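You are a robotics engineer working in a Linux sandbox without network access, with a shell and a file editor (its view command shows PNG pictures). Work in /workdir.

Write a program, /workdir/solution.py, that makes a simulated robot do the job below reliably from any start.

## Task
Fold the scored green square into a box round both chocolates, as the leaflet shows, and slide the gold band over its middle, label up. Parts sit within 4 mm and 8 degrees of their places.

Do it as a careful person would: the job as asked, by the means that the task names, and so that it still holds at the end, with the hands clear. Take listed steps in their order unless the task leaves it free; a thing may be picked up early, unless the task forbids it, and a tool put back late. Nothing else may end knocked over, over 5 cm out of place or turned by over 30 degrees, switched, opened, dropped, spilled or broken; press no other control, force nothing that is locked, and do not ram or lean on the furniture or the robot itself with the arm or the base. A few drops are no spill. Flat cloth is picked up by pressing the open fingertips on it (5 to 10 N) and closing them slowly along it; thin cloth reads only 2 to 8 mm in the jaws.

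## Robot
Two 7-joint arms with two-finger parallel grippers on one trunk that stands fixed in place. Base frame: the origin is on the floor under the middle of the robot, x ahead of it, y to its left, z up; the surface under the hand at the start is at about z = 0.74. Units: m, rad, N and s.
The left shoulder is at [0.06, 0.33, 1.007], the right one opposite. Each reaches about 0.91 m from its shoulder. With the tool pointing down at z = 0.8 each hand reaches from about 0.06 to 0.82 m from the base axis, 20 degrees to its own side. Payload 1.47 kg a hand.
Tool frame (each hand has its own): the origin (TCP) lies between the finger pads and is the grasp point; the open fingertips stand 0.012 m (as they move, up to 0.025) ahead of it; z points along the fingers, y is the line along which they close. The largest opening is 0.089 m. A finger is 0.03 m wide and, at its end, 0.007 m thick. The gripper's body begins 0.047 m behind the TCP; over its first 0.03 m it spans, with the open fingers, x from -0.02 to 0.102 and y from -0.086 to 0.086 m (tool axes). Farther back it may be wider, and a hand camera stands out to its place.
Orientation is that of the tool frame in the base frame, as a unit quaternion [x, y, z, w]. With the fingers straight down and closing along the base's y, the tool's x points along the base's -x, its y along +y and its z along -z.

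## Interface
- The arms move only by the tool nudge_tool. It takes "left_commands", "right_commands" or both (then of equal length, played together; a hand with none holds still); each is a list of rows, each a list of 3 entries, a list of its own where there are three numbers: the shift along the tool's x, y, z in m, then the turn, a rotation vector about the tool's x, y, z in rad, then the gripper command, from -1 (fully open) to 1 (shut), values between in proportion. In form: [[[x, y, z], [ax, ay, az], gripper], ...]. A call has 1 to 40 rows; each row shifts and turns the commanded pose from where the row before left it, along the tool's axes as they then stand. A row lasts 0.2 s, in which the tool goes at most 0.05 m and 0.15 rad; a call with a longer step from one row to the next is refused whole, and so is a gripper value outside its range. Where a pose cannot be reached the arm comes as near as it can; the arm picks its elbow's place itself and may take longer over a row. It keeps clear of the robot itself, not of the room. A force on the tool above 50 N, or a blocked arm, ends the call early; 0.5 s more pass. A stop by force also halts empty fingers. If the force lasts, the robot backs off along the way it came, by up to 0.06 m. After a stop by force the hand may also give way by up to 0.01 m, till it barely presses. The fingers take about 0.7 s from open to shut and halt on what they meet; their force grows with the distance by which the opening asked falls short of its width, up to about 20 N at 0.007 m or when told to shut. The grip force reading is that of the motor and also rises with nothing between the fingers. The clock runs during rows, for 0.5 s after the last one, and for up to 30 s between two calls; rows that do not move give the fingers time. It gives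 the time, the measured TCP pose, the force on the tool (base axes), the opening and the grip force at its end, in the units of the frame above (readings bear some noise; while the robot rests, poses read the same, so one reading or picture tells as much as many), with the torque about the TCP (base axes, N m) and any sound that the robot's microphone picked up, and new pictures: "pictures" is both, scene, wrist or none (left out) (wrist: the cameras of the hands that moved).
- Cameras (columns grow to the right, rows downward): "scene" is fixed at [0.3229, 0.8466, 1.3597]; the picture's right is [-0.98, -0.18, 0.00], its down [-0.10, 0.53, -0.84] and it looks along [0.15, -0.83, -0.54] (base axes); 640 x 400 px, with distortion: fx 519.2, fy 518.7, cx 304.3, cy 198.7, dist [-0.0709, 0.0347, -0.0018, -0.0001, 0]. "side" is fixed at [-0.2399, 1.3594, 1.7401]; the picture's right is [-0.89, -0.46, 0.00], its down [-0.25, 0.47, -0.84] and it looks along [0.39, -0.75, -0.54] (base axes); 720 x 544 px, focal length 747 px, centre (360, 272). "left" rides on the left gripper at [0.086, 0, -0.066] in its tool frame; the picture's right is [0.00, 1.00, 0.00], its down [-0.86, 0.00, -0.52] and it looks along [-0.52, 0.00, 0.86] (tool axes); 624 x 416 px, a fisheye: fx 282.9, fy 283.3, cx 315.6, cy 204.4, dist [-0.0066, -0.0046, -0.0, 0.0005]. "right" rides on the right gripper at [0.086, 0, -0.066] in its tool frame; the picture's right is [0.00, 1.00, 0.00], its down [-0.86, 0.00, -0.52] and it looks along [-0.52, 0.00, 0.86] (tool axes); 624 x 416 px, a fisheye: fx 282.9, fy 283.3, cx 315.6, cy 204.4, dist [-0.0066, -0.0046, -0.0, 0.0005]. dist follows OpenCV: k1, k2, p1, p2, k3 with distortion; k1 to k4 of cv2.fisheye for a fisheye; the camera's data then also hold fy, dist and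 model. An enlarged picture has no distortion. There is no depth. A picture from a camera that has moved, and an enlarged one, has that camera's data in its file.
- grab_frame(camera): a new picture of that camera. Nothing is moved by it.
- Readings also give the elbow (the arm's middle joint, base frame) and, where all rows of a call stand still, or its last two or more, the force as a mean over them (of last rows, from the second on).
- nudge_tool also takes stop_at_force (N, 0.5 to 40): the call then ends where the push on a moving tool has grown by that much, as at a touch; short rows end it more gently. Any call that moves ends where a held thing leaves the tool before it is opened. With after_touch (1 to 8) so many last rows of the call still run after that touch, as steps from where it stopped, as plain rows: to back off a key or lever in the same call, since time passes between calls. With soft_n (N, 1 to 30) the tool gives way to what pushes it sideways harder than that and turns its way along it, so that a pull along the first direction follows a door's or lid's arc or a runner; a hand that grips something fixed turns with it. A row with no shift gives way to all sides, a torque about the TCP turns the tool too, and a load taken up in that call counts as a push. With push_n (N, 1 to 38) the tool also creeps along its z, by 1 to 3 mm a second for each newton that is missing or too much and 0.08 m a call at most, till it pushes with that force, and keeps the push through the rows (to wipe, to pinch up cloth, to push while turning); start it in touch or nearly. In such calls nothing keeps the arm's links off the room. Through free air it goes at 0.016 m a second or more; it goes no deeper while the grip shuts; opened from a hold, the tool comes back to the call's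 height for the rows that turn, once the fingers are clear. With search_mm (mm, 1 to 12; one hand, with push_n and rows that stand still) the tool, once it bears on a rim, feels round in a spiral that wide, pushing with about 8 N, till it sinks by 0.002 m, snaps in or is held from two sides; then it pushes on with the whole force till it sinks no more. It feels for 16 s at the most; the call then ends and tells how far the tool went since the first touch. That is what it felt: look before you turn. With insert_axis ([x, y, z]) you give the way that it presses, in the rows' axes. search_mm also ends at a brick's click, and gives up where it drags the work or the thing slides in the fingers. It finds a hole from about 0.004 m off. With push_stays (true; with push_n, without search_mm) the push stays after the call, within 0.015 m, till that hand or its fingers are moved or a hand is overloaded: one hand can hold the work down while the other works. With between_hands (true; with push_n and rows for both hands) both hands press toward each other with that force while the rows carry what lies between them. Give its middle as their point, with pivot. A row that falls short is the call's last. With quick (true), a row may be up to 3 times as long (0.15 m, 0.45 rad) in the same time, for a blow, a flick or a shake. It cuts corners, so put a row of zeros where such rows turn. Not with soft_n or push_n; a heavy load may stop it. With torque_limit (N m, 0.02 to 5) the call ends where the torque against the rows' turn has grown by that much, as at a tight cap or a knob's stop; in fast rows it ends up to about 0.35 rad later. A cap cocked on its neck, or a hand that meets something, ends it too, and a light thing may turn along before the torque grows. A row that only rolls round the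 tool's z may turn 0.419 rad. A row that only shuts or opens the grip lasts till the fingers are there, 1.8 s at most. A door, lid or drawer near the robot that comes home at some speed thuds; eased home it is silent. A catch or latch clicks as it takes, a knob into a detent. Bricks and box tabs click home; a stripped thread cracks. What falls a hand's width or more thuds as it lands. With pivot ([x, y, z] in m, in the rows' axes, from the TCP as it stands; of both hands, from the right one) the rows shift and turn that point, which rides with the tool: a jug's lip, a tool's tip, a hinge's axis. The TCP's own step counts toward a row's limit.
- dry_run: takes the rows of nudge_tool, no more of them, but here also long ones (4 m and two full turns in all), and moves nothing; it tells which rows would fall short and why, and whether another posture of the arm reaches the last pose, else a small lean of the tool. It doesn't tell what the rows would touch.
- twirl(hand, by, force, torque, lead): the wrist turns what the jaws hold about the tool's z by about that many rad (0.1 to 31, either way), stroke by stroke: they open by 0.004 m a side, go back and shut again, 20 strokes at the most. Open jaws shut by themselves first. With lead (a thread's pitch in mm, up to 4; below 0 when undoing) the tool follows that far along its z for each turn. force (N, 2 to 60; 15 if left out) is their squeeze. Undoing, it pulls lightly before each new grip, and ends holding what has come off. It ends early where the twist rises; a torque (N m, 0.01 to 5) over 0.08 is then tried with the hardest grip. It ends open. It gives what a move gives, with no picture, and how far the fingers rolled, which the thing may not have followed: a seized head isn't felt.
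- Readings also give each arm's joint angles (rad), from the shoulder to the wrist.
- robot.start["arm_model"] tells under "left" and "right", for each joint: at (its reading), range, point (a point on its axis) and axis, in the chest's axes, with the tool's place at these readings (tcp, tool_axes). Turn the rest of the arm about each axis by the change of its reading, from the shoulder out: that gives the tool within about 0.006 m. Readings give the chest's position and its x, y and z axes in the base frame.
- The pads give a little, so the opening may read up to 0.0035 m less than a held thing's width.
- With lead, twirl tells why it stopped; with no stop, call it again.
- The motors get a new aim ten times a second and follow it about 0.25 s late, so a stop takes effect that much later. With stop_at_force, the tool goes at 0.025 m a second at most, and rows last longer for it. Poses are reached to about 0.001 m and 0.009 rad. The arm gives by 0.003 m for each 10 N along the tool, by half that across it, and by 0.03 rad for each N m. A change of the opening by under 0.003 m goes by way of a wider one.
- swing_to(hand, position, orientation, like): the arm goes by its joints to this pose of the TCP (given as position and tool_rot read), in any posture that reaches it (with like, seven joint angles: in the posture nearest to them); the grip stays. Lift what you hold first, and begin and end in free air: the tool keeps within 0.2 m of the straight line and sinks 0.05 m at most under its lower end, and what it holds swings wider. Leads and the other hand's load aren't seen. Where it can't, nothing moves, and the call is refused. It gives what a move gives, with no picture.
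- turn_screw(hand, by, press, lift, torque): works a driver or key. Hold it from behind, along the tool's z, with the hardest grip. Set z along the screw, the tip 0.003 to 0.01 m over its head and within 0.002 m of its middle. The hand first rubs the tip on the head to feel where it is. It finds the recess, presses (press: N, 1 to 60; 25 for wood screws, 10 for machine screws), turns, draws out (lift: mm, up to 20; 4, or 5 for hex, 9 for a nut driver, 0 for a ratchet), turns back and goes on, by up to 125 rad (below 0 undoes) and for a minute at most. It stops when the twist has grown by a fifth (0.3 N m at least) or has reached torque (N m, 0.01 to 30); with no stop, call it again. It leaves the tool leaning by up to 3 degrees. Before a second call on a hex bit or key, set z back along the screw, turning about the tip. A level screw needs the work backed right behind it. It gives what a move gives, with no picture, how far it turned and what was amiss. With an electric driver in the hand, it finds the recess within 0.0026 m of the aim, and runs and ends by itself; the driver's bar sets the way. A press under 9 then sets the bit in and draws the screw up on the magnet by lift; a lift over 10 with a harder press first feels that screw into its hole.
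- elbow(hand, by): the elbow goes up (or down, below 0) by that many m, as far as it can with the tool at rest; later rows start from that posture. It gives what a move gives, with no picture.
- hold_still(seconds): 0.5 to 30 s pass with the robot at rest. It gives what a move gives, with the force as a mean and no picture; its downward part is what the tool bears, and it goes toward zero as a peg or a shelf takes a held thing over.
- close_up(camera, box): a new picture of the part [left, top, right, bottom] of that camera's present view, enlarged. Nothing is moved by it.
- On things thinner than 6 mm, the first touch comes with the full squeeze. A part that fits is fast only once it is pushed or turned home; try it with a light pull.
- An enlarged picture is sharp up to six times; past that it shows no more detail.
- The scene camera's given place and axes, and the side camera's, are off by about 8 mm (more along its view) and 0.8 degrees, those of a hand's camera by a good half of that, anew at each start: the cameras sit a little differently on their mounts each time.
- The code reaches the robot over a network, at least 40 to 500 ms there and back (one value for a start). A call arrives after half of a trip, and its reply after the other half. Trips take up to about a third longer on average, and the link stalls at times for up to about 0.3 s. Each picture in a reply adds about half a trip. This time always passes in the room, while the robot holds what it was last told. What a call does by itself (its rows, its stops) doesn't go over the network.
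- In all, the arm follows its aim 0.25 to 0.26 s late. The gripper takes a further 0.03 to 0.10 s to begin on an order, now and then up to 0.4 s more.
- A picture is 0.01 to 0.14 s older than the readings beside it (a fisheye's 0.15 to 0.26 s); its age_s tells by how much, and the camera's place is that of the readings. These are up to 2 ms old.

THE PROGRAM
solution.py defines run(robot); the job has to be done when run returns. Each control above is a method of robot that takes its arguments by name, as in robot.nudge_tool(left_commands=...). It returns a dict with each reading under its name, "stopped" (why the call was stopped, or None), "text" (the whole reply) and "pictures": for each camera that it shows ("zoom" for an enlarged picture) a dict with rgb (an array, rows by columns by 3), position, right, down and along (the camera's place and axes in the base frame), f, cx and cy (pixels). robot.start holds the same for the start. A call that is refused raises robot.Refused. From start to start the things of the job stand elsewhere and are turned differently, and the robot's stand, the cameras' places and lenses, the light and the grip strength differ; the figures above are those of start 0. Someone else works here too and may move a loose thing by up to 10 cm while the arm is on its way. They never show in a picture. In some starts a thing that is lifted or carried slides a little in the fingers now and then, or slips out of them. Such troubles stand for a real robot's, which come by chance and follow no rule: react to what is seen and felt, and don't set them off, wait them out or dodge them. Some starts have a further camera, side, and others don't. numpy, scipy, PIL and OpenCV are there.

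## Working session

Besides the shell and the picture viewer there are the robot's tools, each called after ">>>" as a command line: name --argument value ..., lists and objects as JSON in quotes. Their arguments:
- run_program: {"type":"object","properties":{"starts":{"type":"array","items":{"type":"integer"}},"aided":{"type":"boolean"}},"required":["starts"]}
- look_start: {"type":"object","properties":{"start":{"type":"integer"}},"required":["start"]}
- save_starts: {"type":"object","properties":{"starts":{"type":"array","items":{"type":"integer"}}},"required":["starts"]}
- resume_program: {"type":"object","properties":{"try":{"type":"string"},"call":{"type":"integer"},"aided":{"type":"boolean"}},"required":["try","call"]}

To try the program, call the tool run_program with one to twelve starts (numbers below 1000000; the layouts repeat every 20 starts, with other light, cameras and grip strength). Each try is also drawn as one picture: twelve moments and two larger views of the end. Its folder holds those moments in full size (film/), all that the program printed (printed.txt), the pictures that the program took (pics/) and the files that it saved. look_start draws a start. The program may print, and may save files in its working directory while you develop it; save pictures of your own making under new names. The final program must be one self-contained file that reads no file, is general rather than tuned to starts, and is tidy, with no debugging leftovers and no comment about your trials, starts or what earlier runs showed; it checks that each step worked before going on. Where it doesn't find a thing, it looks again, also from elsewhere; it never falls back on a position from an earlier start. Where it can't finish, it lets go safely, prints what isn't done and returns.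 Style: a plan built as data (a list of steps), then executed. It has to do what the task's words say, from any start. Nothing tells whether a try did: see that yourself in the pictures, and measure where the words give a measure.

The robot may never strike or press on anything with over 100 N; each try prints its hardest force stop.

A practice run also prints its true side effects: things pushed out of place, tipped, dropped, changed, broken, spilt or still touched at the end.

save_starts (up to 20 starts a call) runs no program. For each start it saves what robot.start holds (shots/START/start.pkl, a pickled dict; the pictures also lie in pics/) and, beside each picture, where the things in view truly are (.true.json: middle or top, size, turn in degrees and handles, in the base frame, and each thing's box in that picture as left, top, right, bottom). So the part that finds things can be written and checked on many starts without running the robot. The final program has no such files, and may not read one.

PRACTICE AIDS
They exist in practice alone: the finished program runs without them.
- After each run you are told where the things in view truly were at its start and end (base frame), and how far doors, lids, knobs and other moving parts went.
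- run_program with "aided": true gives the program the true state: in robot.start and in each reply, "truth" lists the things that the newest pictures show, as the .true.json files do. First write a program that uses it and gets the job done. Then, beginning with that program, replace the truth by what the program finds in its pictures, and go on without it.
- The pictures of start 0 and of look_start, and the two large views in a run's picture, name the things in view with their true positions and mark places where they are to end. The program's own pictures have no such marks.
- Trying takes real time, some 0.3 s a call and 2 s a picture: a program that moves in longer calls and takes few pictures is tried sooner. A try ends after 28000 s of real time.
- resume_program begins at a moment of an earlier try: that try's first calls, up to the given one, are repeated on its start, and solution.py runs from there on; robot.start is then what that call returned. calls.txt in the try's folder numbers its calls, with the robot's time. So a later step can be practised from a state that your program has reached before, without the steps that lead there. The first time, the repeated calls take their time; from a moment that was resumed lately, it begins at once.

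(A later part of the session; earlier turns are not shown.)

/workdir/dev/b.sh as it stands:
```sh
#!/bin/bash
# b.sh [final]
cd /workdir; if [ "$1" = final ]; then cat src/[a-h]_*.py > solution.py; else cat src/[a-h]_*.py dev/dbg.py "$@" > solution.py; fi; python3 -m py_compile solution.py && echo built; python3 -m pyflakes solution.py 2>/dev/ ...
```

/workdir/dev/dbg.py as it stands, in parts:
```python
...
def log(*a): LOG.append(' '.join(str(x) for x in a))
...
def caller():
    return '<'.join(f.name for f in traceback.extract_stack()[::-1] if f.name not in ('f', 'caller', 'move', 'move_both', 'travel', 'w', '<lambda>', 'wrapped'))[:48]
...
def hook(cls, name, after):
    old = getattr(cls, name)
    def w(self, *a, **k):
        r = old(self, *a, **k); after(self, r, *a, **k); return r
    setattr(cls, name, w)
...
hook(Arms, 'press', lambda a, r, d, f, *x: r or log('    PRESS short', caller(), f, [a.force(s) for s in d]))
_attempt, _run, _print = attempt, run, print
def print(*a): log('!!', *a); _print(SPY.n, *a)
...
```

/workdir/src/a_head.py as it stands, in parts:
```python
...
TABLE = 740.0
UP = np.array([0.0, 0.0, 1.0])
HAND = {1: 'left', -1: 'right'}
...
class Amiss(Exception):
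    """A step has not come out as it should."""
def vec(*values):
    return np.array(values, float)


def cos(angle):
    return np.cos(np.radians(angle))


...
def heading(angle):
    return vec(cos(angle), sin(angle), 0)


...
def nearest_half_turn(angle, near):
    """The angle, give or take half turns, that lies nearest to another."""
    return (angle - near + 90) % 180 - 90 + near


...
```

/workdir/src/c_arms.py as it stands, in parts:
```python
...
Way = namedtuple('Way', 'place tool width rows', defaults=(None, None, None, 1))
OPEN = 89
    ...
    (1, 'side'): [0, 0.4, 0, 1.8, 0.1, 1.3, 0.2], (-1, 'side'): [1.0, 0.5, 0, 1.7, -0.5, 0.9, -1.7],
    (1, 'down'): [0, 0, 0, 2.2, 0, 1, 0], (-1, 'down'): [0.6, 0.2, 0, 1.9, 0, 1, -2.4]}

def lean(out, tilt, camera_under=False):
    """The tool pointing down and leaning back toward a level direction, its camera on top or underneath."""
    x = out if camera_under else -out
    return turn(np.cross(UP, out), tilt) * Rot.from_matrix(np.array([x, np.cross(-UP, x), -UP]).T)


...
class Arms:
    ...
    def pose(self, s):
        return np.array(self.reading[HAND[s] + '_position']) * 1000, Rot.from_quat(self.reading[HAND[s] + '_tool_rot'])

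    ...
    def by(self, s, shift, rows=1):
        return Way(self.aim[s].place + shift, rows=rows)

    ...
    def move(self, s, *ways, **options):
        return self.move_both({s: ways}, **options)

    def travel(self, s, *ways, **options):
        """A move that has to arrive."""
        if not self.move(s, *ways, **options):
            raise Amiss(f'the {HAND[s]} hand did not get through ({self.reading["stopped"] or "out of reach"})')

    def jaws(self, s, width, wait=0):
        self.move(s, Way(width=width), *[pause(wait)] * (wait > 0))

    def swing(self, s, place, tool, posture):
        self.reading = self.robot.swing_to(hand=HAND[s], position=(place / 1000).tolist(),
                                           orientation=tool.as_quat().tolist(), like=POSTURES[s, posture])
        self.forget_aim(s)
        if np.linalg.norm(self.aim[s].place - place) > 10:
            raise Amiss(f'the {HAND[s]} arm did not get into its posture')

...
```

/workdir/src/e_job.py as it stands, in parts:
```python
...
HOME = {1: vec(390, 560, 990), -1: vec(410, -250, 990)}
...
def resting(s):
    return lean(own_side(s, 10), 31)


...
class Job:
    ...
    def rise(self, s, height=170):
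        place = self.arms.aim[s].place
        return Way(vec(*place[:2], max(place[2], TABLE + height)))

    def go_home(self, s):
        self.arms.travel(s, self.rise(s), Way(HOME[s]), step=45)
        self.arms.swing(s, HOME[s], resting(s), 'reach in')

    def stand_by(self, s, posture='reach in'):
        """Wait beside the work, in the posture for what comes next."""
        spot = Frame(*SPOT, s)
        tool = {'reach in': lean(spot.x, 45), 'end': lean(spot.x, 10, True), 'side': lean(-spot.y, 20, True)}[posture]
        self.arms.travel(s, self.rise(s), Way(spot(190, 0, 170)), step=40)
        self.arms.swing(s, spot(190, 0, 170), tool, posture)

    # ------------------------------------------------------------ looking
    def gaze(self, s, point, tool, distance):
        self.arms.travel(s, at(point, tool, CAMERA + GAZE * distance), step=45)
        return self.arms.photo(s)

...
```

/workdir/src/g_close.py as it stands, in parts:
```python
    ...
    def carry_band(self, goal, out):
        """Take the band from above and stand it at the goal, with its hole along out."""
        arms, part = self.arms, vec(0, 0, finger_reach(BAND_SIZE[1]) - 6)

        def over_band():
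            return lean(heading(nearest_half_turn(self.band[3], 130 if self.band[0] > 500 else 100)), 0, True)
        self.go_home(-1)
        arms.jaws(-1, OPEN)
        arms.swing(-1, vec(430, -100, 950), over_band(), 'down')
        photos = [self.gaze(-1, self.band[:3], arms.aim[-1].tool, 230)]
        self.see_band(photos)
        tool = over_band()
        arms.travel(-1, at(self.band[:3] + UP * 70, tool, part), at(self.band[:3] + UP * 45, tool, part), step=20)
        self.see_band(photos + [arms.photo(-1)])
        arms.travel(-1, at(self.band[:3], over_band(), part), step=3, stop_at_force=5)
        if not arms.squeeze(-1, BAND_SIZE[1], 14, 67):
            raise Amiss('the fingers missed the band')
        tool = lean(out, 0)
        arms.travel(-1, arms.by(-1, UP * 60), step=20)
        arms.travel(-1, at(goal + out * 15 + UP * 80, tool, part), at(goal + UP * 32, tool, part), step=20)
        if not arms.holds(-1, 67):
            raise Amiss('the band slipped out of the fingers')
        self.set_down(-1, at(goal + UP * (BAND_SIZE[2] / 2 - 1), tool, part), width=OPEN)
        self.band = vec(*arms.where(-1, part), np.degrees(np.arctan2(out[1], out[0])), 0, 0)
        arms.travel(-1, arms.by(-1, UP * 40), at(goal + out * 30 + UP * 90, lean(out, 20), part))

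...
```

View /workdir/runs/029_start9/film.png

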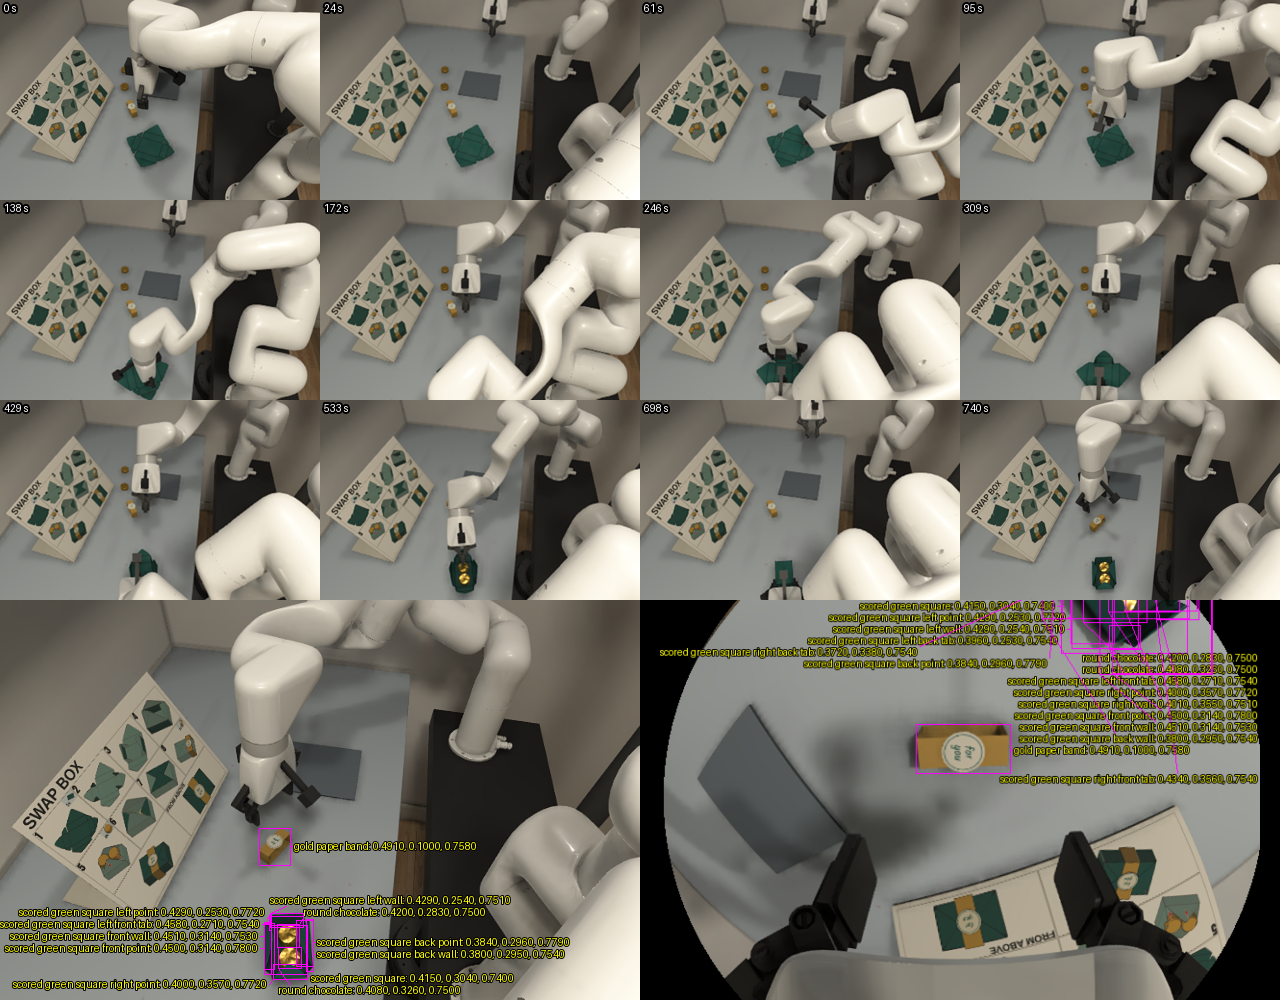

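```bash
cd /workdir; python3 - <<'E'
import re
p='src/g_close.py'; s=open(p).read()
old=s[s.index("        def over_band():\n"):s.index("        photos = [self.gaze(-1, self.band[:3], arms.aim[-1].tool, 230)]")]
new='''        side = nearest_half_turn(self.band[3], 260)
        tilt = np.interp(self.band[0], [450, 520], [0, 30]) * max(cos(side - 190), 0)

        def over_band():
            return lean(heading(nearest_half_turn(self.band[3], side)), tilt)
        self.go_home(-1)
        arms.jaws(-1, OPEN)
        arms.swing(-1, vec(430, -100, 950), lean(heading(side), 0), 'down')
'''
s=s.replace(old,new).replace("self.gaze(-1, self.band[:3], arms.aim[-1].tool, 230)","self.gaze(-1, self.band[:3], over_band(), 230)")
s=s.replace("        tool = lean(out, 0)\n        arms.travel(-1, arms.by(-1, UP * 60)","        tool = lean(out, tilt)\n        arms.travel(-1, arms.by(-1, UP * 60)")
s=s.replace("6)\n\n        side = nearest","6)\n        side = nearest")
open(p,'w').write(s)
p='src/e_job.py'; s=open(p).read()
s=s.replace('''        self.arms.travel(s, self.rise(s), Way(HOME[s]), step=45)
        self.arms.swing(s, HOME[s], resting(s), 'reach in')
''','''        self.settle(s, HOME[s], resting(s), 'reach in')
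''')
s=s.replace('''        self.arms.travel(s, self.rise(s), Way(spot(190, 0, 170)), step=40)
        self.arms.swing(s, spot(190, 0, 170), tool, posture)
''','''        self.settle(s, spot(190, 0, 170), tool, posture)
''')
s=s.replace('''    def go_home(self, s):''','''    def settle(self, s, place, tool, posture):
        """Rise, go toward a place as far as the wrist allows, and there take up a known posture."""
        arms = self.arms
        if not arms.move(s, self.rise(s), Way(place), step=45) and arms.pose(s)[0][2] < TABLE + 110:
            raise Amiss(f'the {HAND[s]} hand cannot rise')
        arms.swing(s, place, tool, posture)

    def go_home(self, s):''')
open(p,'w').write(s)
p='src/c_arms.py'; s=open(p).read()
s=s.replace("(-1, 'down'): [0.6, 0.2, 0, 1.9, 0, 1, -2.4]","(-1, 'down'): [0.6, 0.2, 0, 1.9, 0, 1, -0.9]")
open(p,'w').write(s)
p='dev/dbg.py'; s=open(p).read()
s=s.replace("_attempt, _run, _print =","""hook(Arms, 'move_both', lambda a, r, w, *x, **k: r or a.reading['stopped'] or log('    SHORT', SPY.n, caller(), [(a.pose(s)[0], a.reading[HAND[s] + '_joint angles']) for s in w], a.reading['text'][:200]))
_attempt, _run, _print =""")
open(p,'w').write(s)
E
grep -n "'down'" src/*.py | cut -c1-170; dev/b.sh
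```

```text
src/b_vision.py:92:        self.axes = np.array([picture['right'], picture['down'], picture['along']])
src/c_arms.py:11:    (1, 'down'): [0, 0, 0, 2.2, 0, 1, 0], (-1, 'down'): [0.6, 0.2, 0, 1.9, 0, 1, -0.9]}
src/f_fold.py:16:        arms.swing(1, self.frame(1)(0, 0, 200), lean(heading(self.card[2] - 90), 0, True), 'down')
src/g_close.py:139:        arms.swing(-1, vec(430, -100, 950), lean(heading(side), 0), 'down')
built
```

>>> run_program --starts '[9,4]' --aided true

```text
start 9: the program ran to its end; ended at 920 s after 537 calls; force stops 0; side effects: none; picture: runs/030_start9/film.png
truly, at the start (base frame, m): scored green square middle [0.418, 0.191, 0.741], turned 173.0 degrees; gold paper band middle [0.534, 0.031, 0.758], turned 35.0 degrees; round chocolate middle [0.64, -0.218, 0.749], turned -166.0 degrees; round chocolate middle [0.608, -0.099, 0.749], turned -47.0 degrees; swap trimmings board middle [0.439, -0.156, 0.743], turned -89.0 degrees; scored green square back point middle [0.409, 0.118, 0.751], turned to 16.0 degrees (shut 90.0, open 0.0); scored green square left back tab middle [0.468, 0.146, 0.746], turned to 22.0 degrees (shut 90.0, open 0.0); scored green square back wall middle [0.413, 0.145, 0.743], turned to 9.0 degrees (shut 90.0, open 0.0); scored green square left point middle [0.498, 0.181, 0.749], turned to 16.0 degrees (shut 90.0, open 0.0); scored green square left wall middle [0.475, 0.184, 0.743], turned to 8.9 degrees (shut 90.0, open 0.0); scored green square left front tab middle [0.477, 0.223, 0.746], turned to 22.0 degrees (shut 90.0, open 0.0); scored green square right back tab middle [0.358, 0.159, 0.746], turned to 22.0 degrees (shut 90.0, open 0.0); scored green square front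 point middle [0.426, 0.263, 0.751], turned to 16.0 degrees (shut 86.0, open 0.0); scored green square front wall middle [0.423, 0.236, 0.743], turned to 9.0 degrees (shut 90.0, open 0.0); scored green square right wall middle [0.36, 0.197, 0.743], turned to 8.9 degrees (shut 90.0, open 0.0); scored green square right point middle [0.337, 0.2, 0.749], turned to 16.0 degrees (shut 90.0, open 0.0)
truly, at the end (base frame, m): scored green square middle [0.418, 0.319, 0.742], turned 106.0 degrees; gold paper band middle [0.418, 0.319, 0.758], turned 104.0 degrees; round chocolate middle [0.422, 0.297, 0.751], turned -96.0 degrees; round chocolate middle [0.412, 0.335, 0.751], turned -87.0 degrees; scored green square right point middle [0.409, 0.351, 0.768], turned to 86.5 degrees (shut 90.0, open 0.0); scored green square right wall middle [0.406, 0.362, 0.755], turned to 91.2 degrees (shut 90.0, open 0.0); scored green square right front tab middle [0.437, 0.362, 0.752], turned to 89.8 degrees (shut 90.0, open 0.0); scored green square right back tab middle [0.379, 0.345, 0.752], turned to 89.8 degrees (shut 90.0, open 0.0); scored green square left point middle [0.426, 0.287, 0.768], turned to 86.5 degrees (shut 90.0, open 0.0); scored green square left wall middle [0.43, 0.276, 0.755], turned to 91.2 degrees (shut 90.0, open 0.0); scored green square front point middle [0.434, 0.323, 0.771], turned to 82.9 degrees (shut 86.0, open 0.0); scored green square back point middle [0.402, 0.314, 0.77], turned to 87.5 degrees (shut 90.0, open 0.0); scored green square left back tab middle [0.398, 0.276, 0.752], turned to 89.8 degrees (shut 90.0, open 0.0); scored green square front wall middle [0.448, 0.327, 0.755], turned to 91.0 degrees (shut 90.0, open 0.0); scored green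 square left front tab middle [0.457, 0.292, 0.752], turned to 89.8 degrees (shut 90.0, open 0.0); scored green square back wall middle [0.387, 0.31, 0.755], turned to 91.0 degrees (shut 90.0, open 0.0)
truly, parts that move: scored green square back point turns from 90 (shut) to 0 (open) degrees: 16 at the start, -8.3 to 89.9 on the way, 87.5 at the end; scored green square left back tab turns from 90 (shut) to 0 (open) degrees: 22 at the start, 22 to 142.4 on the way, 89.8 at the end; scored green square back wall turns from 90 (shut) to 0 (open) degrees: 9 at the start, 1 to 132.9 on the way, 91 at the end; scored green square left point turns from 90 (shut) to 0 (open) degrees: 16 at the start, 16 to 109.5 on the way, 86.5 at the end; scored green square left wall turns from 90 (shut) to 0 (open) degrees: 8.9 at the start, 4.6 to 96.3 on the way, 91.2 at the end; scored green square left front tab turns from 90 (shut) to 0 (open) degrees: 22 at the start, 22 to 139.9 on the way, 89.8 at the end; scored green square right back tab turns from 90 (shut) to 0 (open) degrees: 22 at the start, 22 to 142.7 on the way, 89.8 at the end; scored green square front point turns from 86 (shut) to 0 (open) degrees: 16 at the start, -5.3 to 87.5 on the way, 82.9 at the end
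389 fold over the long points: the long points do not stay over
449 slide the band on: the band catches on the box
537 The box is folded round both chocolates, with the band on its middle.

start 4: the program ran to its end; ended at 886 s after 538 calls; force stops 0; side effects: pressed on wallx- with the arm or base; picture: runs/030_start4/film.png
truly, at the start (base frame, m): scored green square middle [0.31, 0.282, 0.741], turned 45.0 degrees; gold paper band middle [0.389, 0.07, 0.762], turned -9.0 degrees; round chocolate middle [0.346, 0.169, 0.749], turned -161.0 degrees; round chocolate middle [0.505, -0.127, 0.752], turned 39.0 degrees; swap trimmings board middle [0.402, -0.045, 0.743], turned -97.0 degrees; scored green square right point middle [0.367, 0.34, 0.749], turned to 16.0 degrees (shut 90.0, open 0.0); scored green square right front tab middle [0.376, 0.295, 0.746], turned to 22.0 degrees (shut 90.0, open 0.0); scored green square right wall middle [0.35, 0.323, 0.743], turned to 8.9 degrees (shut 90.0, open 0.0); scored green square front point middle [0.362, 0.231, 0.751], turned to 16.0 degrees (shut 86.0, open 0.0); scored green square right back tab middle [0.321, 0.349, 0.746], turned to 22.0 degrees (shut 90.0, open 0.0); scored green square front wall middle [0.342, 0.25, 0.743], turned to 9.0 degrees (shut 90.0, open 0.0); scored green square back wall middle [0.277, 0.314, 0.743], turned to 9.0 degrees (shut 90.0, open 0.0); scored green square back point middle [0.258, 0.334, 0.751], turned to 16.0 degrees (shut 90.0, open 0.0); scored green square left front tab middle [0.298, 0.216, 0.746], turned to 22.0 degrees (shut 90.0, open 0.0); scored green square left wall middle [0.269, 0.241, 0.743], turned to 8.9 degrees (shut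 90.0, open 0.0); scored green square left back tab middle [0.243, 0.27, 0.746], turned to 22.0 degrees (shut 90.0, open 0.0)
truly, at the end (base frame, m): scored green square middle [0.417, 0.308, 0.74], turned 103.0 degrees; gold paper band middle [0.37, -0.019, 0.764], turned 100.0 degrees; round chocolate middle [0.468, 0.023, 0.755], turned -162.0 degrees; round chocolate middle [0.421, 0.286, 0.75], turned 61.0 degrees; scored green square right point middle [0.402, 0.378, 0.766], turned to 18.0 degrees (shut 90.0, open 0.0); scored green square right front tab middle [0.438, 0.362, 0.754], turned to 81.6 degrees (shut 90.0, open 0.0); scored green square right wall middle [0.405, 0.362, 0.749], turned to 39.0 degrees (shut 90.0, open 0.0); scored green square front point middle [0.46, 0.318, 0.781], turned to 3.3 degrees (shut 86.0, open 0.0); scored green square right back tab middle [0.376, 0.348, 0.754], turned to 79.8 degrees (shut 90.0, open 0.0); swap trimmings board middle [0.402, -0.045, 0.743], turned -97.0 degrees; scored green square front wall middle [0.452, 0.316, 0.754], turned to 72.5 degrees (shut 90.0, open 0.0); scored green square back point middle [0.374, 0.299, 0.781], turned to -1.2 degrees (shut 90.0, open 0.0); scored green square back wall middle [0.382, 0.301, 0.754], turned to 73.4 degrees (shut 90.0, open 0.0); scored green square left front tab middle [0.459, 0.268, 0.754], turned to 80.8 degrees (shut 90.0, open 0.0); scored green square left back tab middle [0.397, 0.255, 0.754], turned to 81.4 degrees (shut 90.0, open 0.0); scored green square left wall middle [0.429, 0.255, 0.749], turned to 39.6 degrees (shut 90.0, open 0.0)
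truly, parts that move: scored green square right point turns from 90 (shut) to 0 (open) degrees: 16 at the start, 16 to 19.9 on the way, 18 at the end; scored green square right front tab turns from 90 (shut) to 0 (open) degrees: 22 at the start, 22 to 142.6 on the way, 81.6 at the end; scored green square right wall turns from 90 (shut) to 0 (open) degrees: 8.9 at the start, 4.3 to 95.2 on the way, 39 at the end; scored green square front point turns from 86 (shut) to 0 (open) degrees: 16 at the start, -3.8 to 21.1 on the way, 3.3 at the end; scored green square right back tab turns from 90 (shut) to 0 (open) degrees: 22 at the start, 22 to 143.2 on the way, 79.8 at the end; scored green square front wall turns from 90 (shut) to 0 (open) degrees: 9 at the start, 3 to 132.1 on the way, 72.5 at the end; scored green square back wall turns from 90 (shut) to 0 (open) degrees: 9 at the start, 3.1 to 133.5 on the way, 73.4 at the end; scored green square back point turns from 90 (shut) to 0 (open) degrees: 16 at the start, -11.1 to 20.9 on the way, -1.2 at the end
91 clear the work place: the right hand did not get through (stopped in row 5 (right hand): the arm was blocked (forearm on something outside); the commanded pose is now the measured one)
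310 lay in the first chocolate: the card is not where it was, or not in the shape it should have
386 lay in the first chocolate: a chocolate is not in sight
462 lay in the first chocolate: a chocolate is not in sight
538 lay in the first chocolate: a chocolate is not in sight
538 Not done: lay in the first chocolate; lay in the second chocolate; fold in the left short point; fold in the right short point; fold over the long points; slide the band on; let go of the box; square the ends and check the box
```

```bash
cd /workdir; sed -n '/fold over the long/,$p' runs/030_start9/log.txt | cut -c1-200
```

```text
== fold over the long points (call 376, 652 s)
  389 fold_long_points<attem  90  90  90  90 |  97  98 |  65  65 |  92  92 |  12  13 @[415.8 307.8 103.8] F[[-1,0,1],[0,0,0]]
      true                   111 112 111 112 |  95  96 |  65  64 |  92  92 |  49  45 d[-0.2 -0.2 -0.2] choc [[-21, 1], [23, -1]]
!! fold over the long points: the long points do not stay over
  405 fold_long_points<attem  90  90  90  90 |  97  98 |  65  65 |  92  92 |  57  48 @[415.9 307.9 103.9] F[[0,1,0],[0,0,0]]
      true                   110 111 110 111 |  95  96 |  65  64 |  92  92 |  56  47 d[-0.1 -0.1 -0.1] choc [[-21, 1], [23, -1]]
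== slide the band on (call 405, 720 s)
    band [534.7  30.2 756.1  34.3  -0.6  -1. ] 0.88 err [ 0.7 -0.8 -1.9] -0.7 tilt 0
    band [534.1  29.9 757.6  34.5  -0.3  -1.2] 0.89 err [ 0.1 -1.1 -0.4] -0.5 tilt 0
    squeeze -1 True ask 67.2 w 71.4 f 16.3
    stop 420 set_down<carry_band<slide_band<attempt<attempt<r stopped in row 11 (right hand): the force on the tool changed by as mu
    band [449.7 175.4 757.3 -76.6  -0.7   0.5] 0.90 err [-0.3 -0.6 -0.7] 0.4 tilt 0
    squeeze -1 True ask 66.1 w 71.7 f 22.0
  437 slide_band<attempt<att  90  90  90  90 |  97  98 |  65  65 |  92  92 |  57  48 @[416.  308.1 103.9] F[[0,0,1],[0,0,0]]
      true                   110 111 110 111 |  95  96 |  65  64 |  92  92 |  54  46 d[-0.   0.1 -0.1] choc [[-21, 1], [23, 0]]
    band [437.4 220.4 765.8 103.8   0.4   0. ] 0.93 err [-0.6 -1.6 -1.2] -0.2 tilt 0
    shifted [array([404.7, 354.2, 775.9])]
    stop 444 slide_band<attempt<attempt<run<run<<module><_run stopped in row 21 (right hand): the force on the tool changed by as mu
    SHORT 446 shift_exactly<slide_band<attempt<attempt<run<run [(array([405.2, 363.1, 774.1]), [-0.337, 0.283, -0.215, 2.494, 1.091, 1.093, -2.759])] t: 791.8
left_position: [0.4052, 0.3631, 0.7741]
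left_tool_rot: [0.714, -0.549, 0.345, 0.264]
left_contact_force: [-0.9, -0.1, -1.1]
left_mean force: [0.1, -0.1, -0.8]
left_moment: [0.0, 0.02, 0.02]
l
    shifted [array([405.8, 363.6, 773.5])]
!! slide the band on: the band catches on the box
    stop 451 set_down<let_go<find_band_again<attempt<attempt< stopped in row 3 (right hand): the force on the tool changed by as muc
    stop 454 settle<go_home<find_band_again<attempt<attempt<r stopped in row 6 (right hand): the arm was blocked (forearm on somethi
    band [449.3 175.6 757.4  96.4   1.1  -0.4] 0.90 err [ 0.3 -1.4 -0.6] -0.6 tilt 0
    squeeze -1 True ask 66.1 w 71.7 f 22.2
  479 slide_band<attempt<att  90  90  90  90 |  96  97 |  65  65 |  91  92 |  57  47 @[418.2 318.1 105.8] F[[0,0,-1],[1,0,0]]
      true                   111 112 111 112 |  95  96 |  65  64 |  92  92 |  54  46 d[ 0.2  0.1 -0.2] choc [[-22, 1], [20, 1]]
    band [437.2 219.3 765.8 104.3   0.4   0. ] 0.93 err [ 0.2 -1.7 -1.2] 0.3 tilt 0
    shifted [array([405.8, 362.8, 776.3])]
    shifted [array([405.4, 363. , 775.2])]
  496 band_on_box<centre_ban  90  90  90  90 |  96  98 |  83  83 |  92  92 |  85  85 @[418.1 317.9 106.4] F[[0,0,3],[1,1,2]]
      true                   111 114 111 114 |  95  96 |  83  82 |  92  92 |  87  83 d[ 0.1 -1.1  0.4] choc [[-21, 1], [18, 1]]
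    band [418.9 315.6 756.2 105.    0.   -0.1] 0.92 err [-0.1 -1.4 -1.8] 0.0 tilt 1
    band on box [ 2.4  0.  16.2]
    shifted [array([424.1, 299.7, 767.8])]
  503 band_on_box<centre_ban  90  90  90  90 |  96  99 |  83  83 |  92  92 |  85  85 @[418.2 318.8 106.5] F[[0,2,2],[2,-3,4]]
      true                   111 114 111 114 |  95  96 |  83  82 |  92  92 |  87  83 d[ 0.2 -1.2  0.5] choc [[-22, 2], [18, 1]]
    band [418.6 317.9 756.1 104.9   0.3  -0.2] 0.93 err [-0.4 -1.1 -1.9] -0.1 tilt 0
    band on box [ 1.   0.2 16.1]
== let go of the box (call 505, 878 s)
  509 band_on_box<free_the_b  90  90  90  90 |  98  97 |  83  83 |  92  92 |  85  85 @[417.6 318.2 106.2] F[[0,0,3],[0,0,0]]
      true                   111 114 111 114 |  95  96 |  82  82 |  92  92 |  87  82 d[-0.4 -0.8  0.2] choc [[-22, 1], [18, 1]]
    band [418.1 317.7 756.1 104.7   0.1   0.1] 0.91 err [-0.9 -0.3 -1.9] -0.3 tilt 0
    band on box [ 0.6  0.3 16.1]
== square the ends and check the box (call 511, 886 s)
  515 band_on_box<finish<att  90  90  90  90 |  98  98 |  83  83 |  92  92 |  85  85 @[417.8 318.  106.2] F[[1,0,0],[-1,0,0]]
      true                    90  90  90  90 |  95  96 |  82  81 |  91  91 |  87  83 d[-0.2 -1.   0.2] choc [[-22, 1], [18, 1]]
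    band [418.3 317.4 756.5 104.6   0.3  -0.1] 0.87 err [-0.7 -0.6 -1.5] -0.4 tilt 0
    band on box [ 0.7  0.4 16.5]
    shifted [array([406.3, 358.9, 794.6]), array([429.6, 275.8, 794. ])]
  535 band_on_box<finish<att  90  90  90  90 |  93  93 |  85  85 |  92  92 |  85  85 @[417.2 318.2 105.6] F[[0,-1,0],[0,0,0]]
      true                    90  90  90  90 |  91  91 |  86  86 |  91  91 |  88  83 d[-0.8 -0.8 -0.4] choc [[-22, 1], [18, 1]]
    band [417.7 318.1 756.6 104.8  -0.4  -0.5] 0.88 err [-0.3 -0.9 -1.4] 0.8 tilt 0
    band on box [ 0.2  0.5 16.6]
!! The box is folded round both chocolates, with the band on its middle.
```

```bash
cd /workdir; grep -v '^      true\|fold_till' runs/030_start4/log.txt | cut -c1-220 | head -70
```

```text
== find the green square (call 0, 0 s)
== true the right camera (call 20, 30 s)
== true the left camera (call 36, 56 s)
== find the chocolates and the band (call 52, 86 s)
== clear the work place (call 52, 86 s)
    choc [345.3 170.6 751.6] 0.91 err [-0.7  1.6  2.6]
    choc [345.6 169.9 750.5] 0.90 err [-0.4  0.9  1.5]
    squeeze 1 True ask 36.4 w 38.4 f 4.8
    choc [471.4  18.6 823.5] 0.78 err [ 0.4 -2.4 10.5]
    stop 71 set_down<move_chocolate_aside<clear_work_place<a stopped in row 4 (left hand): the force on the tool changed by as much
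    band [387.2  69.5 760.   -8.   -1.9  -8.1] 0.92 err [-0.8 -0.5 -2. ] 2.0 tilt 6
    band [387.2  69.7 760.5  -8.4  -1.9  -6.8] 0.94 err [-0.8 -0.3 -1.5] 1.6 tilt 6
    squeeze -1 True ask 67.2 w 72.2 f 15.4
    stop 89 set_down<carry_band<clear_work_place<attempt<att stopped in row 10 (right hand): the force on the tool changed by as mu
    stop 91 carry_band<clear_work_place<attempt<attempt<run< stopped in row 5 (right hand): the arm was blocked (forearm on somethi
!! clear the work place: the right hand did not get through (stopped in row 5 (right hand): the arm was blocked (forearm on something outside); the commanded pose is now the measured one)
    stop 92 let_go<start_afresh<attempt<attempt<run<run<<mod stopped in row 3 (right hand): the arm was blocked (forearm on somethi
    stop 95 settle<go_home<look_round<find_card<start_afresh stopped in row 4 (right hand): the arm was blocked (forearm on somethi
    loose [array([ 502.9, -127.7,  754.3]), array([468. ,  22.7, 753.6])] [368.3 -20.6 762.  100.2   0.   -0.4]
== bring the card to the work place (call 111, 194 s)
  118 bring_card<attempt<att  22  22  22  22 |   9   9 |  16  17 |   9   8 |  16  16 @[309.5 282.2  45.2] F[[0,0,1],[0,0,0]]
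  127 bring_card<attempt<att  23  21  22  20 |   9   8 |  17  17 |  10   6 |  17  16 @[364.  293.1  80.2] F[[1,0,1],[1,0,0]]
  137 bring_card<attempt<att  22  22  22  21 |  11   9 |  16  17 |  10   8 |  17  16 @[419.5 306.6 104.2] F[[0,0,1],[0,0,0]]
  146 bring_card<attempt<att  22  22  22  22 |  10   9 |  16  16 |  10   8 |  17  16 @[415.  305.2 100.5] F[[-1,0,0],[-1,0,0]]
== fold the left tabs (call 146, 247 s)
  150 pin<fold_tabs<attempt<  22  22  22  21 |   8  10 |  16  15 |   9   8 |  17  16 @[414. 305. 101.] F[[0,0,0],[0,0,0]]
  160 pin<fold_tabs<attempt<  22  22  22  22 |  10   6 |  16  16 |  10  10 |  16  16 @[415.6 305.7 101.1] F[[0,0,0],[0,-1,3]]
== fold the right tabs (call 175, 304 s)
  179 pin<fold_tabs<attempt<  67  71  22  23 |   7   8 |  15  16 |   9   9 |  16  16 @[415.  305.8 101. ] F[[-1,0,0],[0,0,-1]]
  186 pin<fold_tabs<attempt<  67  71  22  23 |   6  10 |  16  16 |  10  10 |  16  17 @[415.5 306.  100.9] F[[-2,-1,6],[0,0,0]]
== raise the right short wall (call 201, 362 s)
  205 pin<raise_end_wall<att  67  71  72  70 |   8   7 |  14  16 |   9   9 |  16  16 @[415.7 306.3 100.8] F[[0,0,0],[0,0,1]]
  213 pin<raise_end_wall<att  67  71  71  70 |   6   8 |  16  16 |   9  10 |  17  17 @[415.6 307.  100.7] F[[-1,-1,6],[1,0,0]]
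== raise the left short wall (call 220, 398 s)
  224 pin<raise_end_wall<att  69  73  70  70 |   7  51 |  15  16 |   7   7 |  17  16 @[415.1 306.6 100.8] F[[-1,0,1],[0,-1,0]]
  234 pin<raise_end_wall<att  67  72  70  70 |   7  50 |  17  16 |   8   9 |  16  17 @[415.9 307.3 100.5] F[[1,0,0],[0,0,5]]
== raise the far long wall (call 241, 443 s)
  245 pin<raise_side_wall<at  68  73  70  70 |  51  52 |  18  16 |   7   7 |  16  15 @[415.8 306.8 100.7] F[[0,1,0],[-1,0,-1]]
  253 pin<raise_side_wall<at  66  70  70  70 |  49  50 |  16  16 |   8   9 |  17  16 @[416.5 306.9 100.4] F[[0,0,0],[-1,0,4]]
== raise the near long wall (call 262, 489 s)
  266 pin<raise_side_wall<at  69  80  70  80 |  40  37 |  17  17 |   8  72 |  15   4 @[415.4 308.3 102.1] F[[0,0,0],[0,0,0]]
  274 pin<raise_side_wall<at  68  81  69  80 |  38  38 |  16  16 |   8  71 |  16   4 @[415.6 308.3 101.7] F[[-1,0,5],[0,0,0]]
== lay in the first chocolate (call 283, 533 s)
  289 pack_chocolate<attempt  80  82  80  80 |  37  41 |  17  16 |  73  73 |   0   3 @[416.1 307.3 102.9] F[[0,0,-1],[0,0,0]]
    choc [ 503.6 -128.8  755.5] 0.93 err [-1.4 -1.8  3.5]
    choc [ 504.2 -127.1  752.7] 0.93 err [-0.8 -0.1  0.7]
    squeeze -1 True ask 36.4 w 39.2 f 7.3
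    choc [429.9 234.7 827. ] 0.81 err [-1.1  0.7  3. ]
  304 pack_chocolate<attempt  80  81  79  81 |  39  41 |  17  16 |  72  72 |  -0   3 @[416.1 308.3 103.1] F[[-1,-1,0],[0,0,1]]
    stop 306 set_down<pack_chocolate<attempt<attempt<run<run< stopped in row 8 (right hand): the force on the tool changed by as muc
!! lay in the first chocolate: the card is not where it was, or not in the shape it should have
!! lay in the first chocolate: a chocolate is not in sight
!! lay in the first chocolate: a chocolate is not in sight
!! lay in the first chocolate: a chocolate is not in sight
!! Not done: lay in the first chocolate; lay in the second chocolate; fold in the left short point; fold in the right short point; fold over the long points; slide the band on; let go of the box; square the ends and chec
```

View /workdir/runs/030_start4/film.png

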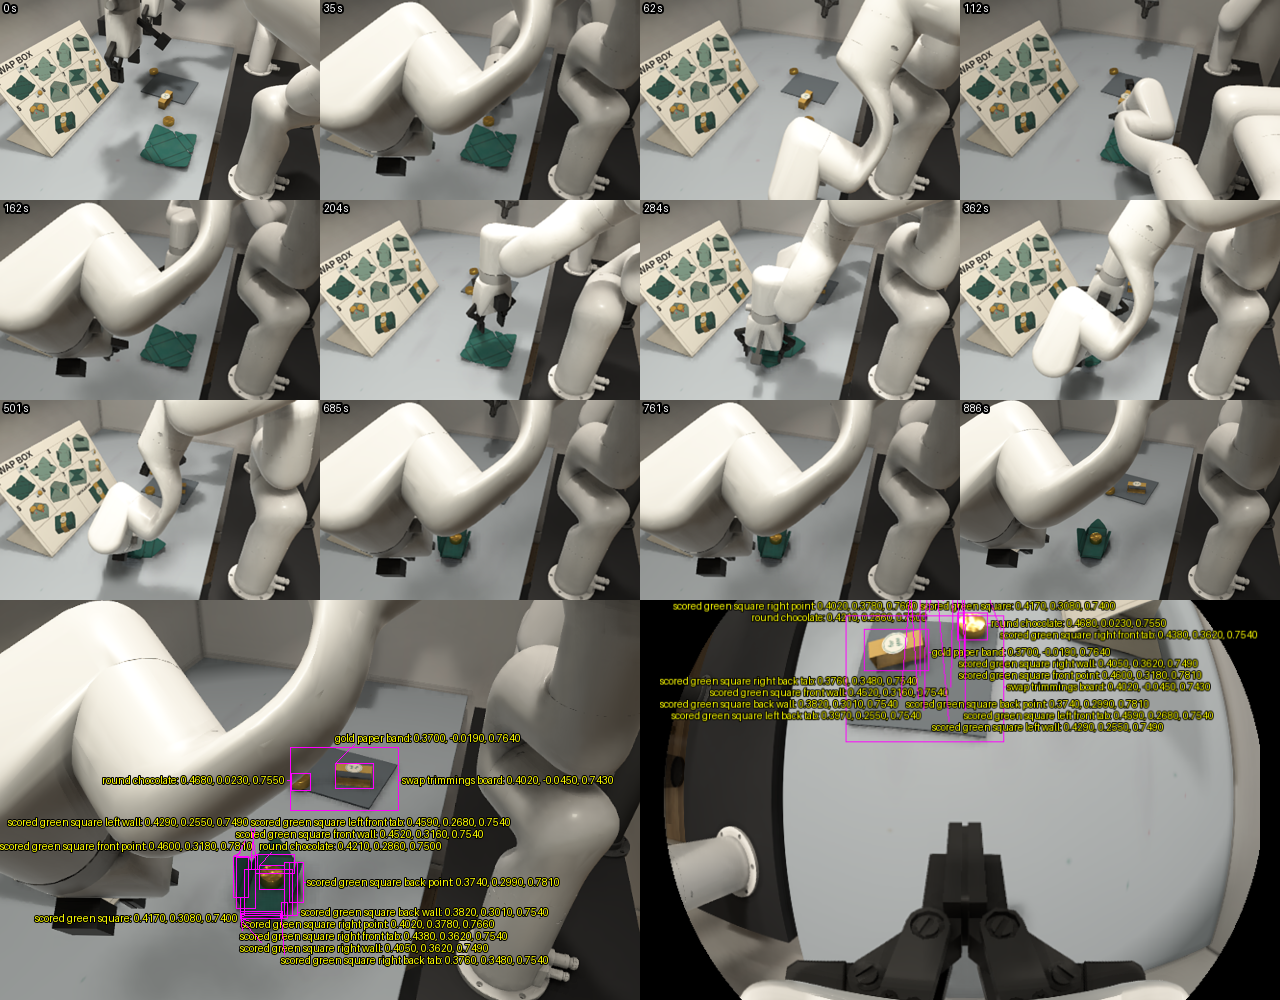

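```bash
cd /workdir; cat src/b_vision.py; cat dev/vt.py; ls runs/030_start4/pics | grep png | sed -n '45,62p' | tr '\n' ' '
```

```text
# ---------------------------------------------------------------- shapes
# The card's state is its place, its yaw, its height and twelve hinge angles. "End" panels are the
# short ones, on its +x or -x side; "side" panels are the long ones, on its +y or -y side.

HINGES = ([('tab', s, k) for s in SIDES for k in SIDES]
          + [(name, s) for name in ('end wall', 'end point', 'side wall', 'side point') for s in SIDES])
INDEX = {hinge: 4 + i for i, hinge in enumerate(HINGES)}
FLAT = [{'tab': 22, 'end wall': 9, 'side wall': 9}.get(hinge[0], 16) for hinge in HINGES]


def mirrored(half):
    return np.array(half + [(along, -across) for along, across in half[::-1]], float)


BASE = mirrored([(-45, 32), (45, 32)])
TAB = np.array([(0, 1.5), (21, 2.5), (21.8, 7.8), (6.8, 22.8), (0, 24)])
PANELS = {'end': (45, mirrored([(0, 30.5), (26, 30.5)]), mirrored([(0, 29), (10.5, 23.2), (28.6, 5), (30.6, 0)])),
          'side': (32, mirrored([(0, 45), (27.5, 45)]), mirrored([(0, 43.2), (10.6, 34.5), (40, 5), (42, 0)]))}
CIRCLE = np.array([heading(angle) for angle in range(0, 360, 15)])
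CHOCOLATE = np.vstack([CIRCLE * radius + UP * z for radius, z in ((18, -9), (19.5, -6), (19.5, 6), (18, 9))])
BAND_SIZE, LABEL_RADIUS = vec(26, 72, 34.5), 17


def card_shape(state):
    """The card's panels, each as (corners, value in the mask)."""
    frame = Frame(*state[:3])
    floor = frame(0, 0, 0.8 + state[3])
    panels = [floor + BASE @ frame.axes[:2]]
    for kind, (reach, wall, point) in PANELS.items():
        for s in SIDES:
            out, across = (frame.x * s, frame.y) if kind == 'end' else (frame.y * s, frame.x)
            fold = state[INDEX[kind + ' wall', s]]
            both = fold + state[INDEX[kind + ' point', s]]
            foot, rise = floor + out * reach, out * cos(fold) + UP * sin(fold)
            panels.append(foot + wall @ [rise, across])
            panels.append(foot + rise * wall[1, 0] + point @ [out * cos(both) + UP * sin(both), across])
            for k in SIDES if kind == 'end' else ():
                tab = state[INDEX['tab', s, k]]
                flap = across * k * cos(tab) + (UP * cos(fold) - out * sin(fold)) * sin(tab)
                panels.append(foot + across * k * 30.4 + TAB @ [flap, rise])
    return [(panel, 255) for panel in panels]


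def chocolate_shape(state):
    """A chocolate with its middle at the state's x, y, z."""
    return [(state[:3] + CHOCOLATE, 255)]


def band_turn(state):
    return Rot.from_euler('ZYX', state[3:6], degrees=True)


def band_shape(state):
    """The band at x, y, z, yaw, pitch, roll; its hole runs along its x, and its label is not gold."""
    ring = [(1, 1), (-1, 1), (-1, -1), (1, -1)]
    faces = [np.array([(-1, *a), (1, *a), (1, *b), (-1, *b)]) * BAND_SIZE / 2 for a, b in zip(ring, ring[1:] + ring[:1])]
    label = CIRCLE * LABEL_RADIUS + UP * BAND_SIZE[2] / 2
    axes = band_turn(state).as_matrix().T
    return [(state[:3] + face @ axes, 255) for face in faces] + [(state[:3] + label @ axes, 0)]


# ---------------------------------------------------------------- pictures

def finger_reach(width):
    """How far the fingertips stand ahead of the TCP at this opening."""
    return -29.7 + np.sqrt(55 ** 2 - (width / 2 - 9) ** 2)


def hand_boxes(width):
    """Boxes round a hand, in its own axes: body, camera, knuckles and fingers."""
    tip, half = finger_reach(width), width / 2
    return np.array([[(-45, -58, -350), (45, 58, -44)], [(40, -26, -130), (115, 26, -60)],
                     [(-18, -half - 45, -65), (18, half + 45, tip - 45)],
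                     [(-17, half - 1, tip - 45), (17, half + 13, tip + 1)],
                     [(-17, -half - 13, tip - 45), (17, 1 - half, tip + 1)]])


def cover(excess, total, pure):
    """How much of each pixel has a colour, from that colour's excess over grey."""
    core = (excess > pure * total + 0.015).astype(np.uint8)
    full = cv2.dilate(excess * core, np.ones((5, 5), np.uint8))
    return np.maximum(core, np.clip(excess / np.maximum(full, 1e-3), 0, 1) * (full > 0)).astype(np.float32)


class Photo:
    """A hand camera's picture, sorted by colour. The mount's error is an argument wherever it matters."""

    def __init__(self, side, picture, other_hand):
        self.side, self.other_hand = side, other_hand
        self.position = np.array(picture['position']) * 1000
        self.axes = np.array([picture['right'], picture['down'], picture['along']])
        self.focal, self.middle = vec(picture['f'], picture['fy']), vec(picture['cx'], picture['cy'])
        self.dist = picture['dist']
        rgb = cv2.GaussianBlur(np.asarray(picture['rgb'], np.float32), (0, 0), 0.6)
        pixels = rgb[:300:3, 100:-100:3].reshape(-1, 3)
        greyish = pixels[(np.ptp(pixels, axis=1) < 0.25 * pixels.max(1)) & (pixels.min(1) > 45)]
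        grey = np.median(greyish, axis=0) if len(greyish) > 50 else vec(150, 150, 150)
        red, green, blue = np.moveaxis(rgb / grey.astype(np.float32), 2, 0)
        gold = cover(red - blue, red + blue, 0.24)
        glints = cv2.morphologyEx(gold, cv2.MORPH_CLOSE, np.ones((9, 9), np.uint8)) * (rgb[..., 0] > 225)
        self.masks = {'green': cover(green - red, green + red, 0.22), 'gold': np.maximum(gold, glints)}
        dark = ((red + green + blue) < 1.05) & (np.maximum(*self.masks.values()) < 0.5)
        self.hidden = cv2.dilate(dark.astype(np.float32), np.ones((3, 3), np.uint8))
        self.hidden[int(0.86 * len(rgb)):] = 1

    def pose(self, mount):
        """The camera's place and its axes, as rows."""
        return self.position + mount[:3] @ self.axes, turn(mount[3:], 1).as_matrix().T @ self.axes

    def pixels(self, rays):
        """Where rays, in the camera's axes, meet the fisheye picture."""
        radius = np.maximum(np.hypot(rays[..., 0], rays[..., 1]), 1e-9)
        angle = np.arctan2(radius, rays[..., 2])
        angle = angle * np.polyval([*self.dist[::-1], 1], angle ** 2)
        return (rays[..., :2] * (angle / radius)[..., None] * self.focal + self.middle).astype(np.float32)

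    def sample(self, image, pixels, outside=0.0):
        return cv2.remap(image, pixels, None, cv2.INTER_LINEAR, borderValue=outside)

    def blocked(self, rays, pixels, mount):
        """Where a hand, or the picture's edge, keeps the camera from seeing."""
        place, axes = self.pose(mount)
        other_place, other_tool, other_width = self.other_hand
        start = other_tool.inv().apply(place - other_place)
        along = rays[2::4, 2::4] @ axes @ other_tool.as_matrix() + 1e-9
        hit = np.zeros(along.shape[:2], np.float32)
        for box in hand_boxes(other_width):
            low, high = (box[0] - start) / along, (box[1] - start) / along
            hit[np.minimum(low, high).max(-1).clip(0) < np.maximum(low, high).min(-1)] = 1
        return np.maximum(self.sample(self.hidden, pixels, 1.0), cv2.resize(hit, rays.shape[1::-1]))


class View:
    """The part of a photo that shows a given ball, as a pinhole picture of one colour."""

    def __init__(self, photo, mount, colour, middle, radius, screen=(), grain=0.5):
        self.photo, self.mount = photo, mount
        place, axes = photo.pose(mount)
        along = axes @ (middle - place)
        distance = np.linalg.norm(along)
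        right = np.cross([0, 1, 0], along)
        self.aim = np.array([right, np.cross(along, right), along])
        self.aim /= np.linalg.norm(self.aim, axis=1)[:, None]
        self.focal, self.size = distance / grain, int(radius / grain / 8) * 16
        steps = (np.arange(self.size) - self.size / 2) / self.focal
        rays = np.dstack([*np.meshgrid(steps, steps), np.ones((self.size,) * 2)]) @ self.aim
        pixels = photo.pixels(rays)
        self.seen = photo.sample(photo.masks[colour], pixels)
        in_front = self.draw([(corners, 255) for corners, _ in screen])
        if colour == 'green':
            in_front = np.maximum(in_front, photo.sample(photo.masks['gold'], pixels))
        self.known = 1 - np.maximum(photo.blocked(rays, pixels, mount), cv2.dilate(in_front, np.ones((5, 5), np.uint8)))

    def draw(self, shape, mount=None):
        place, axes = self.photo.pose(self.mount if mount is None else mount)
        axes = (self.aim @ axes).T
        image = np.zeros((self.size, self.size), np.uint8)
        for corners, value in shape:
            rays = (corners - place) @ axes
            flat = rays[:, :2] / np.maximum(rays[:, 2:], 5) * self.focal + self.size / 2
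            cv2.fillConvexPoly(image, cv2.convexHull(np.rint(flat * 16).astype(np.int32)), value, shift=4)
        return image.astype(np.float32) / 255

    def mismatch(self, shape, coarse, mount=None):
        difference = (self.draw(shape, mount) - self.seen) * self.known
        small = cv2.resize(difference, None, fx=1 / coarse, fy=1 / coarse, interpolation=cv2.INTER_AREA)
        return cv2.GaussianBlur(small, (0, 0), 1.0).ravel() * np.sqrt(0.1 * coarse ** 3)

    def overlap(self, shape):
        """The share of the drawn and the seen outline that is common to both, and the share that is in sight."""
        drawn = self.draw(shape)
        near = cv2.dilate(drawn, np.ones((25, 25), np.uint8)) * self.known
        common = (np.minimum(drawn, self.seen) * near).sum() / max((np.maximum(drawn, self.seen) * near).sum(), 1)
        return common, (drawn * self.known).sum() / max(drawn.sum(), 1)


def fit(mismatch, guess, spread, nudge, levels=(8, 4, 2), start=None):
    """Least squares from coarse to fine; values stay about their spread from the guess, and fixed at spread 0."""
    free = np.flatnonzero(spread)
    state = np.array(guess if start is None else start, float)

    def residual(values, coarse):
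        return np.concatenate([mismatch(values, coarse), (values - guess)[free] / spread[free]])

    for coarse in levels:
        now = residual(state, coarse)
        for _ in range(6):
            steps = np.eye(len(state))[free] * nudge * coarse / 2
            slopes = np.array([residual(state + step, coarse) - residual(state - step, coarse) for step in steps]) / 2
            move = np.linalg.solve(slopes @ slopes.T, -slopes @ now)
            for share in (1.5, 1, 0.4):
                then = residual(state + share * move @ steps, coarse)
                if then @ then < now @ now:
                    state, now = state + share * move @ steps, then
                    break
            else:
                break
            if np.abs(move).max() < 0.3:
                break
    return state, now @ now

import sys,json,time,glob,numpy as np,cv2
from PIL import Image
exec(open('/workdir/src/a_head.py').read()+open('/workdir/src/b_vision.py').read())
np.set_printoptions(precision=1,suppress=True,linewidth=170)
FAR=(vec(0,0,5000),Rot.identity(),0)
def load(f,other=FAR):
    d=json.load(open(f+'.json')); d['rgb']=np.array(Image.open(f+'.png').convert('RGB'))
    p=Photo(1 if f.endswith('left') else -1,d,other); p.rgb=d['rgb']; return p
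def show(v,shape,mount=None):
    d=v.draw(shape,mount); im=np.dstack([(1-v.known)*.5,v.seen*.7,np.zeros_like(d)]); e=cv2.morphologyEx(d,cv2.MORPH_GRADIENT,np.ones((2,2)))>0; im[e]=1,0.3,1
    return cv2.resize((im*255).astype(np.uint8),(400,400),interpolation=cv2.INTER_AREA)
def sheet(ims,cols=4):
    ims=ims+[np.zeros_like(ims[0])]*(-len(ims)%cols); cv2.imwrite('/workdir/dev/m.png',np.vstack([np.hstack(ims[i:i+cols]) for i in range(0,len(ims),cols)]))
exec(open('/workdir/src/d_eyes.py').read())
def pics(run): return sorted(f[:-4] for f in glob.glob(f'/workdir/runs/{run}/pics/*.png') if ('left' in f or 'right' in f) and '/000_' not in f)
262_right.png 272_right.png 279_right.png 284_right.png 293_right.png 300_right.png 307_left.png 316_left.png 322_left.png 332_right.png 337_right.png 340_right.png 348_right.png 354_right.png 362_right.png 365_right.png 368_right.png 371_left.png 
```

```bash
cd /workdir; ls runs/030_start4/pics | grep png | tr '\n' ' '; echo; grep -n grab runs/030_start4/calls.txt | awk '{print $1}' | cut -d: -f2 | tr '\n' ' '
```

```text
000_left.png 000_right.png 000_scene.png 000_side.png 010_right.png 014_right.png 017_right.png 021_left.png 025_left.png 029_right.png 032_right.png 036_right.png 040_right.png 043_right.png 049_left.png 053_left.png 056_left.png 060_left.png 064_left.png 074_left.png 077_left.png 086_left.png 101_right.png 104_right.png 122_right.png 126_right.png 129_right.png 132_left.png 136_left.png 144_left.png 154_left.png 165_left.png 175_left.png 180_right.png 191_right.png 199_right.png 207_right.png 212_left.png 220_left.png 228_left.png 235_left.png 241_left.png 249_left.png 256_left.png 262_right.png 272_right.png 279_right.png 284_right.png 293_right.png 300_right.png 307_left.png 316_left.png 322_left.png 332_right.png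 337_right.png 340_right.png 348_right.png 354_right.png 362_right.png 365_right.png 368_right.png 371_left.png 374_left.png 382_right.png 385_right.png 388_right.png 391_left.png 394_left.png 401_right.png 404_right.png 407_right.png 411_left.png 414_left.png 421_right.png 424_right.png 427_right.png 430_left.png 433_left.png 441_right.png 444_right.png 447_right.png 450_left.png 453_left.png 460_right.png 463_right.png 467_right.png 470_left.png 473_left.png 480_right.png 483_right.png 486_right.png 489_left.png 492_left.png 500_right.png 503_right.png 506_right.png 509_left.png 512_left.png 519_right.png 522_right.png 526_right.png 529_left.png 532_left.png 539_right.png 542_right.png 545_right.png 548_left.png 551_left.png 559_right.png 562_right.png 565_right.png 568_left.png 571_left.png 578_right.png 581_right.png 584_right.png 587_left.png 590_left.png 
8 11 14 17 20 23 26 29 32 35 39 42 45 48 51 59 62 69 81 84 99 102 105 108 111 118 127 137 146 150 160 167 174 179 186 193 200 205 213 219 224 234 240 245 253 259 266 274 280 289 294 297 304 310 317 320 323 326 329 336 339 342 345 348 355 358 361 364 367 374 377 380 383 386 393 396 399 402 405 412 415 418 421 424 431 434 437 440 443 450 453 456 459 462 469 472 475 478 481 488 491 494 497 500 507 510 513 516 519 526 529 532 535 538 
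```

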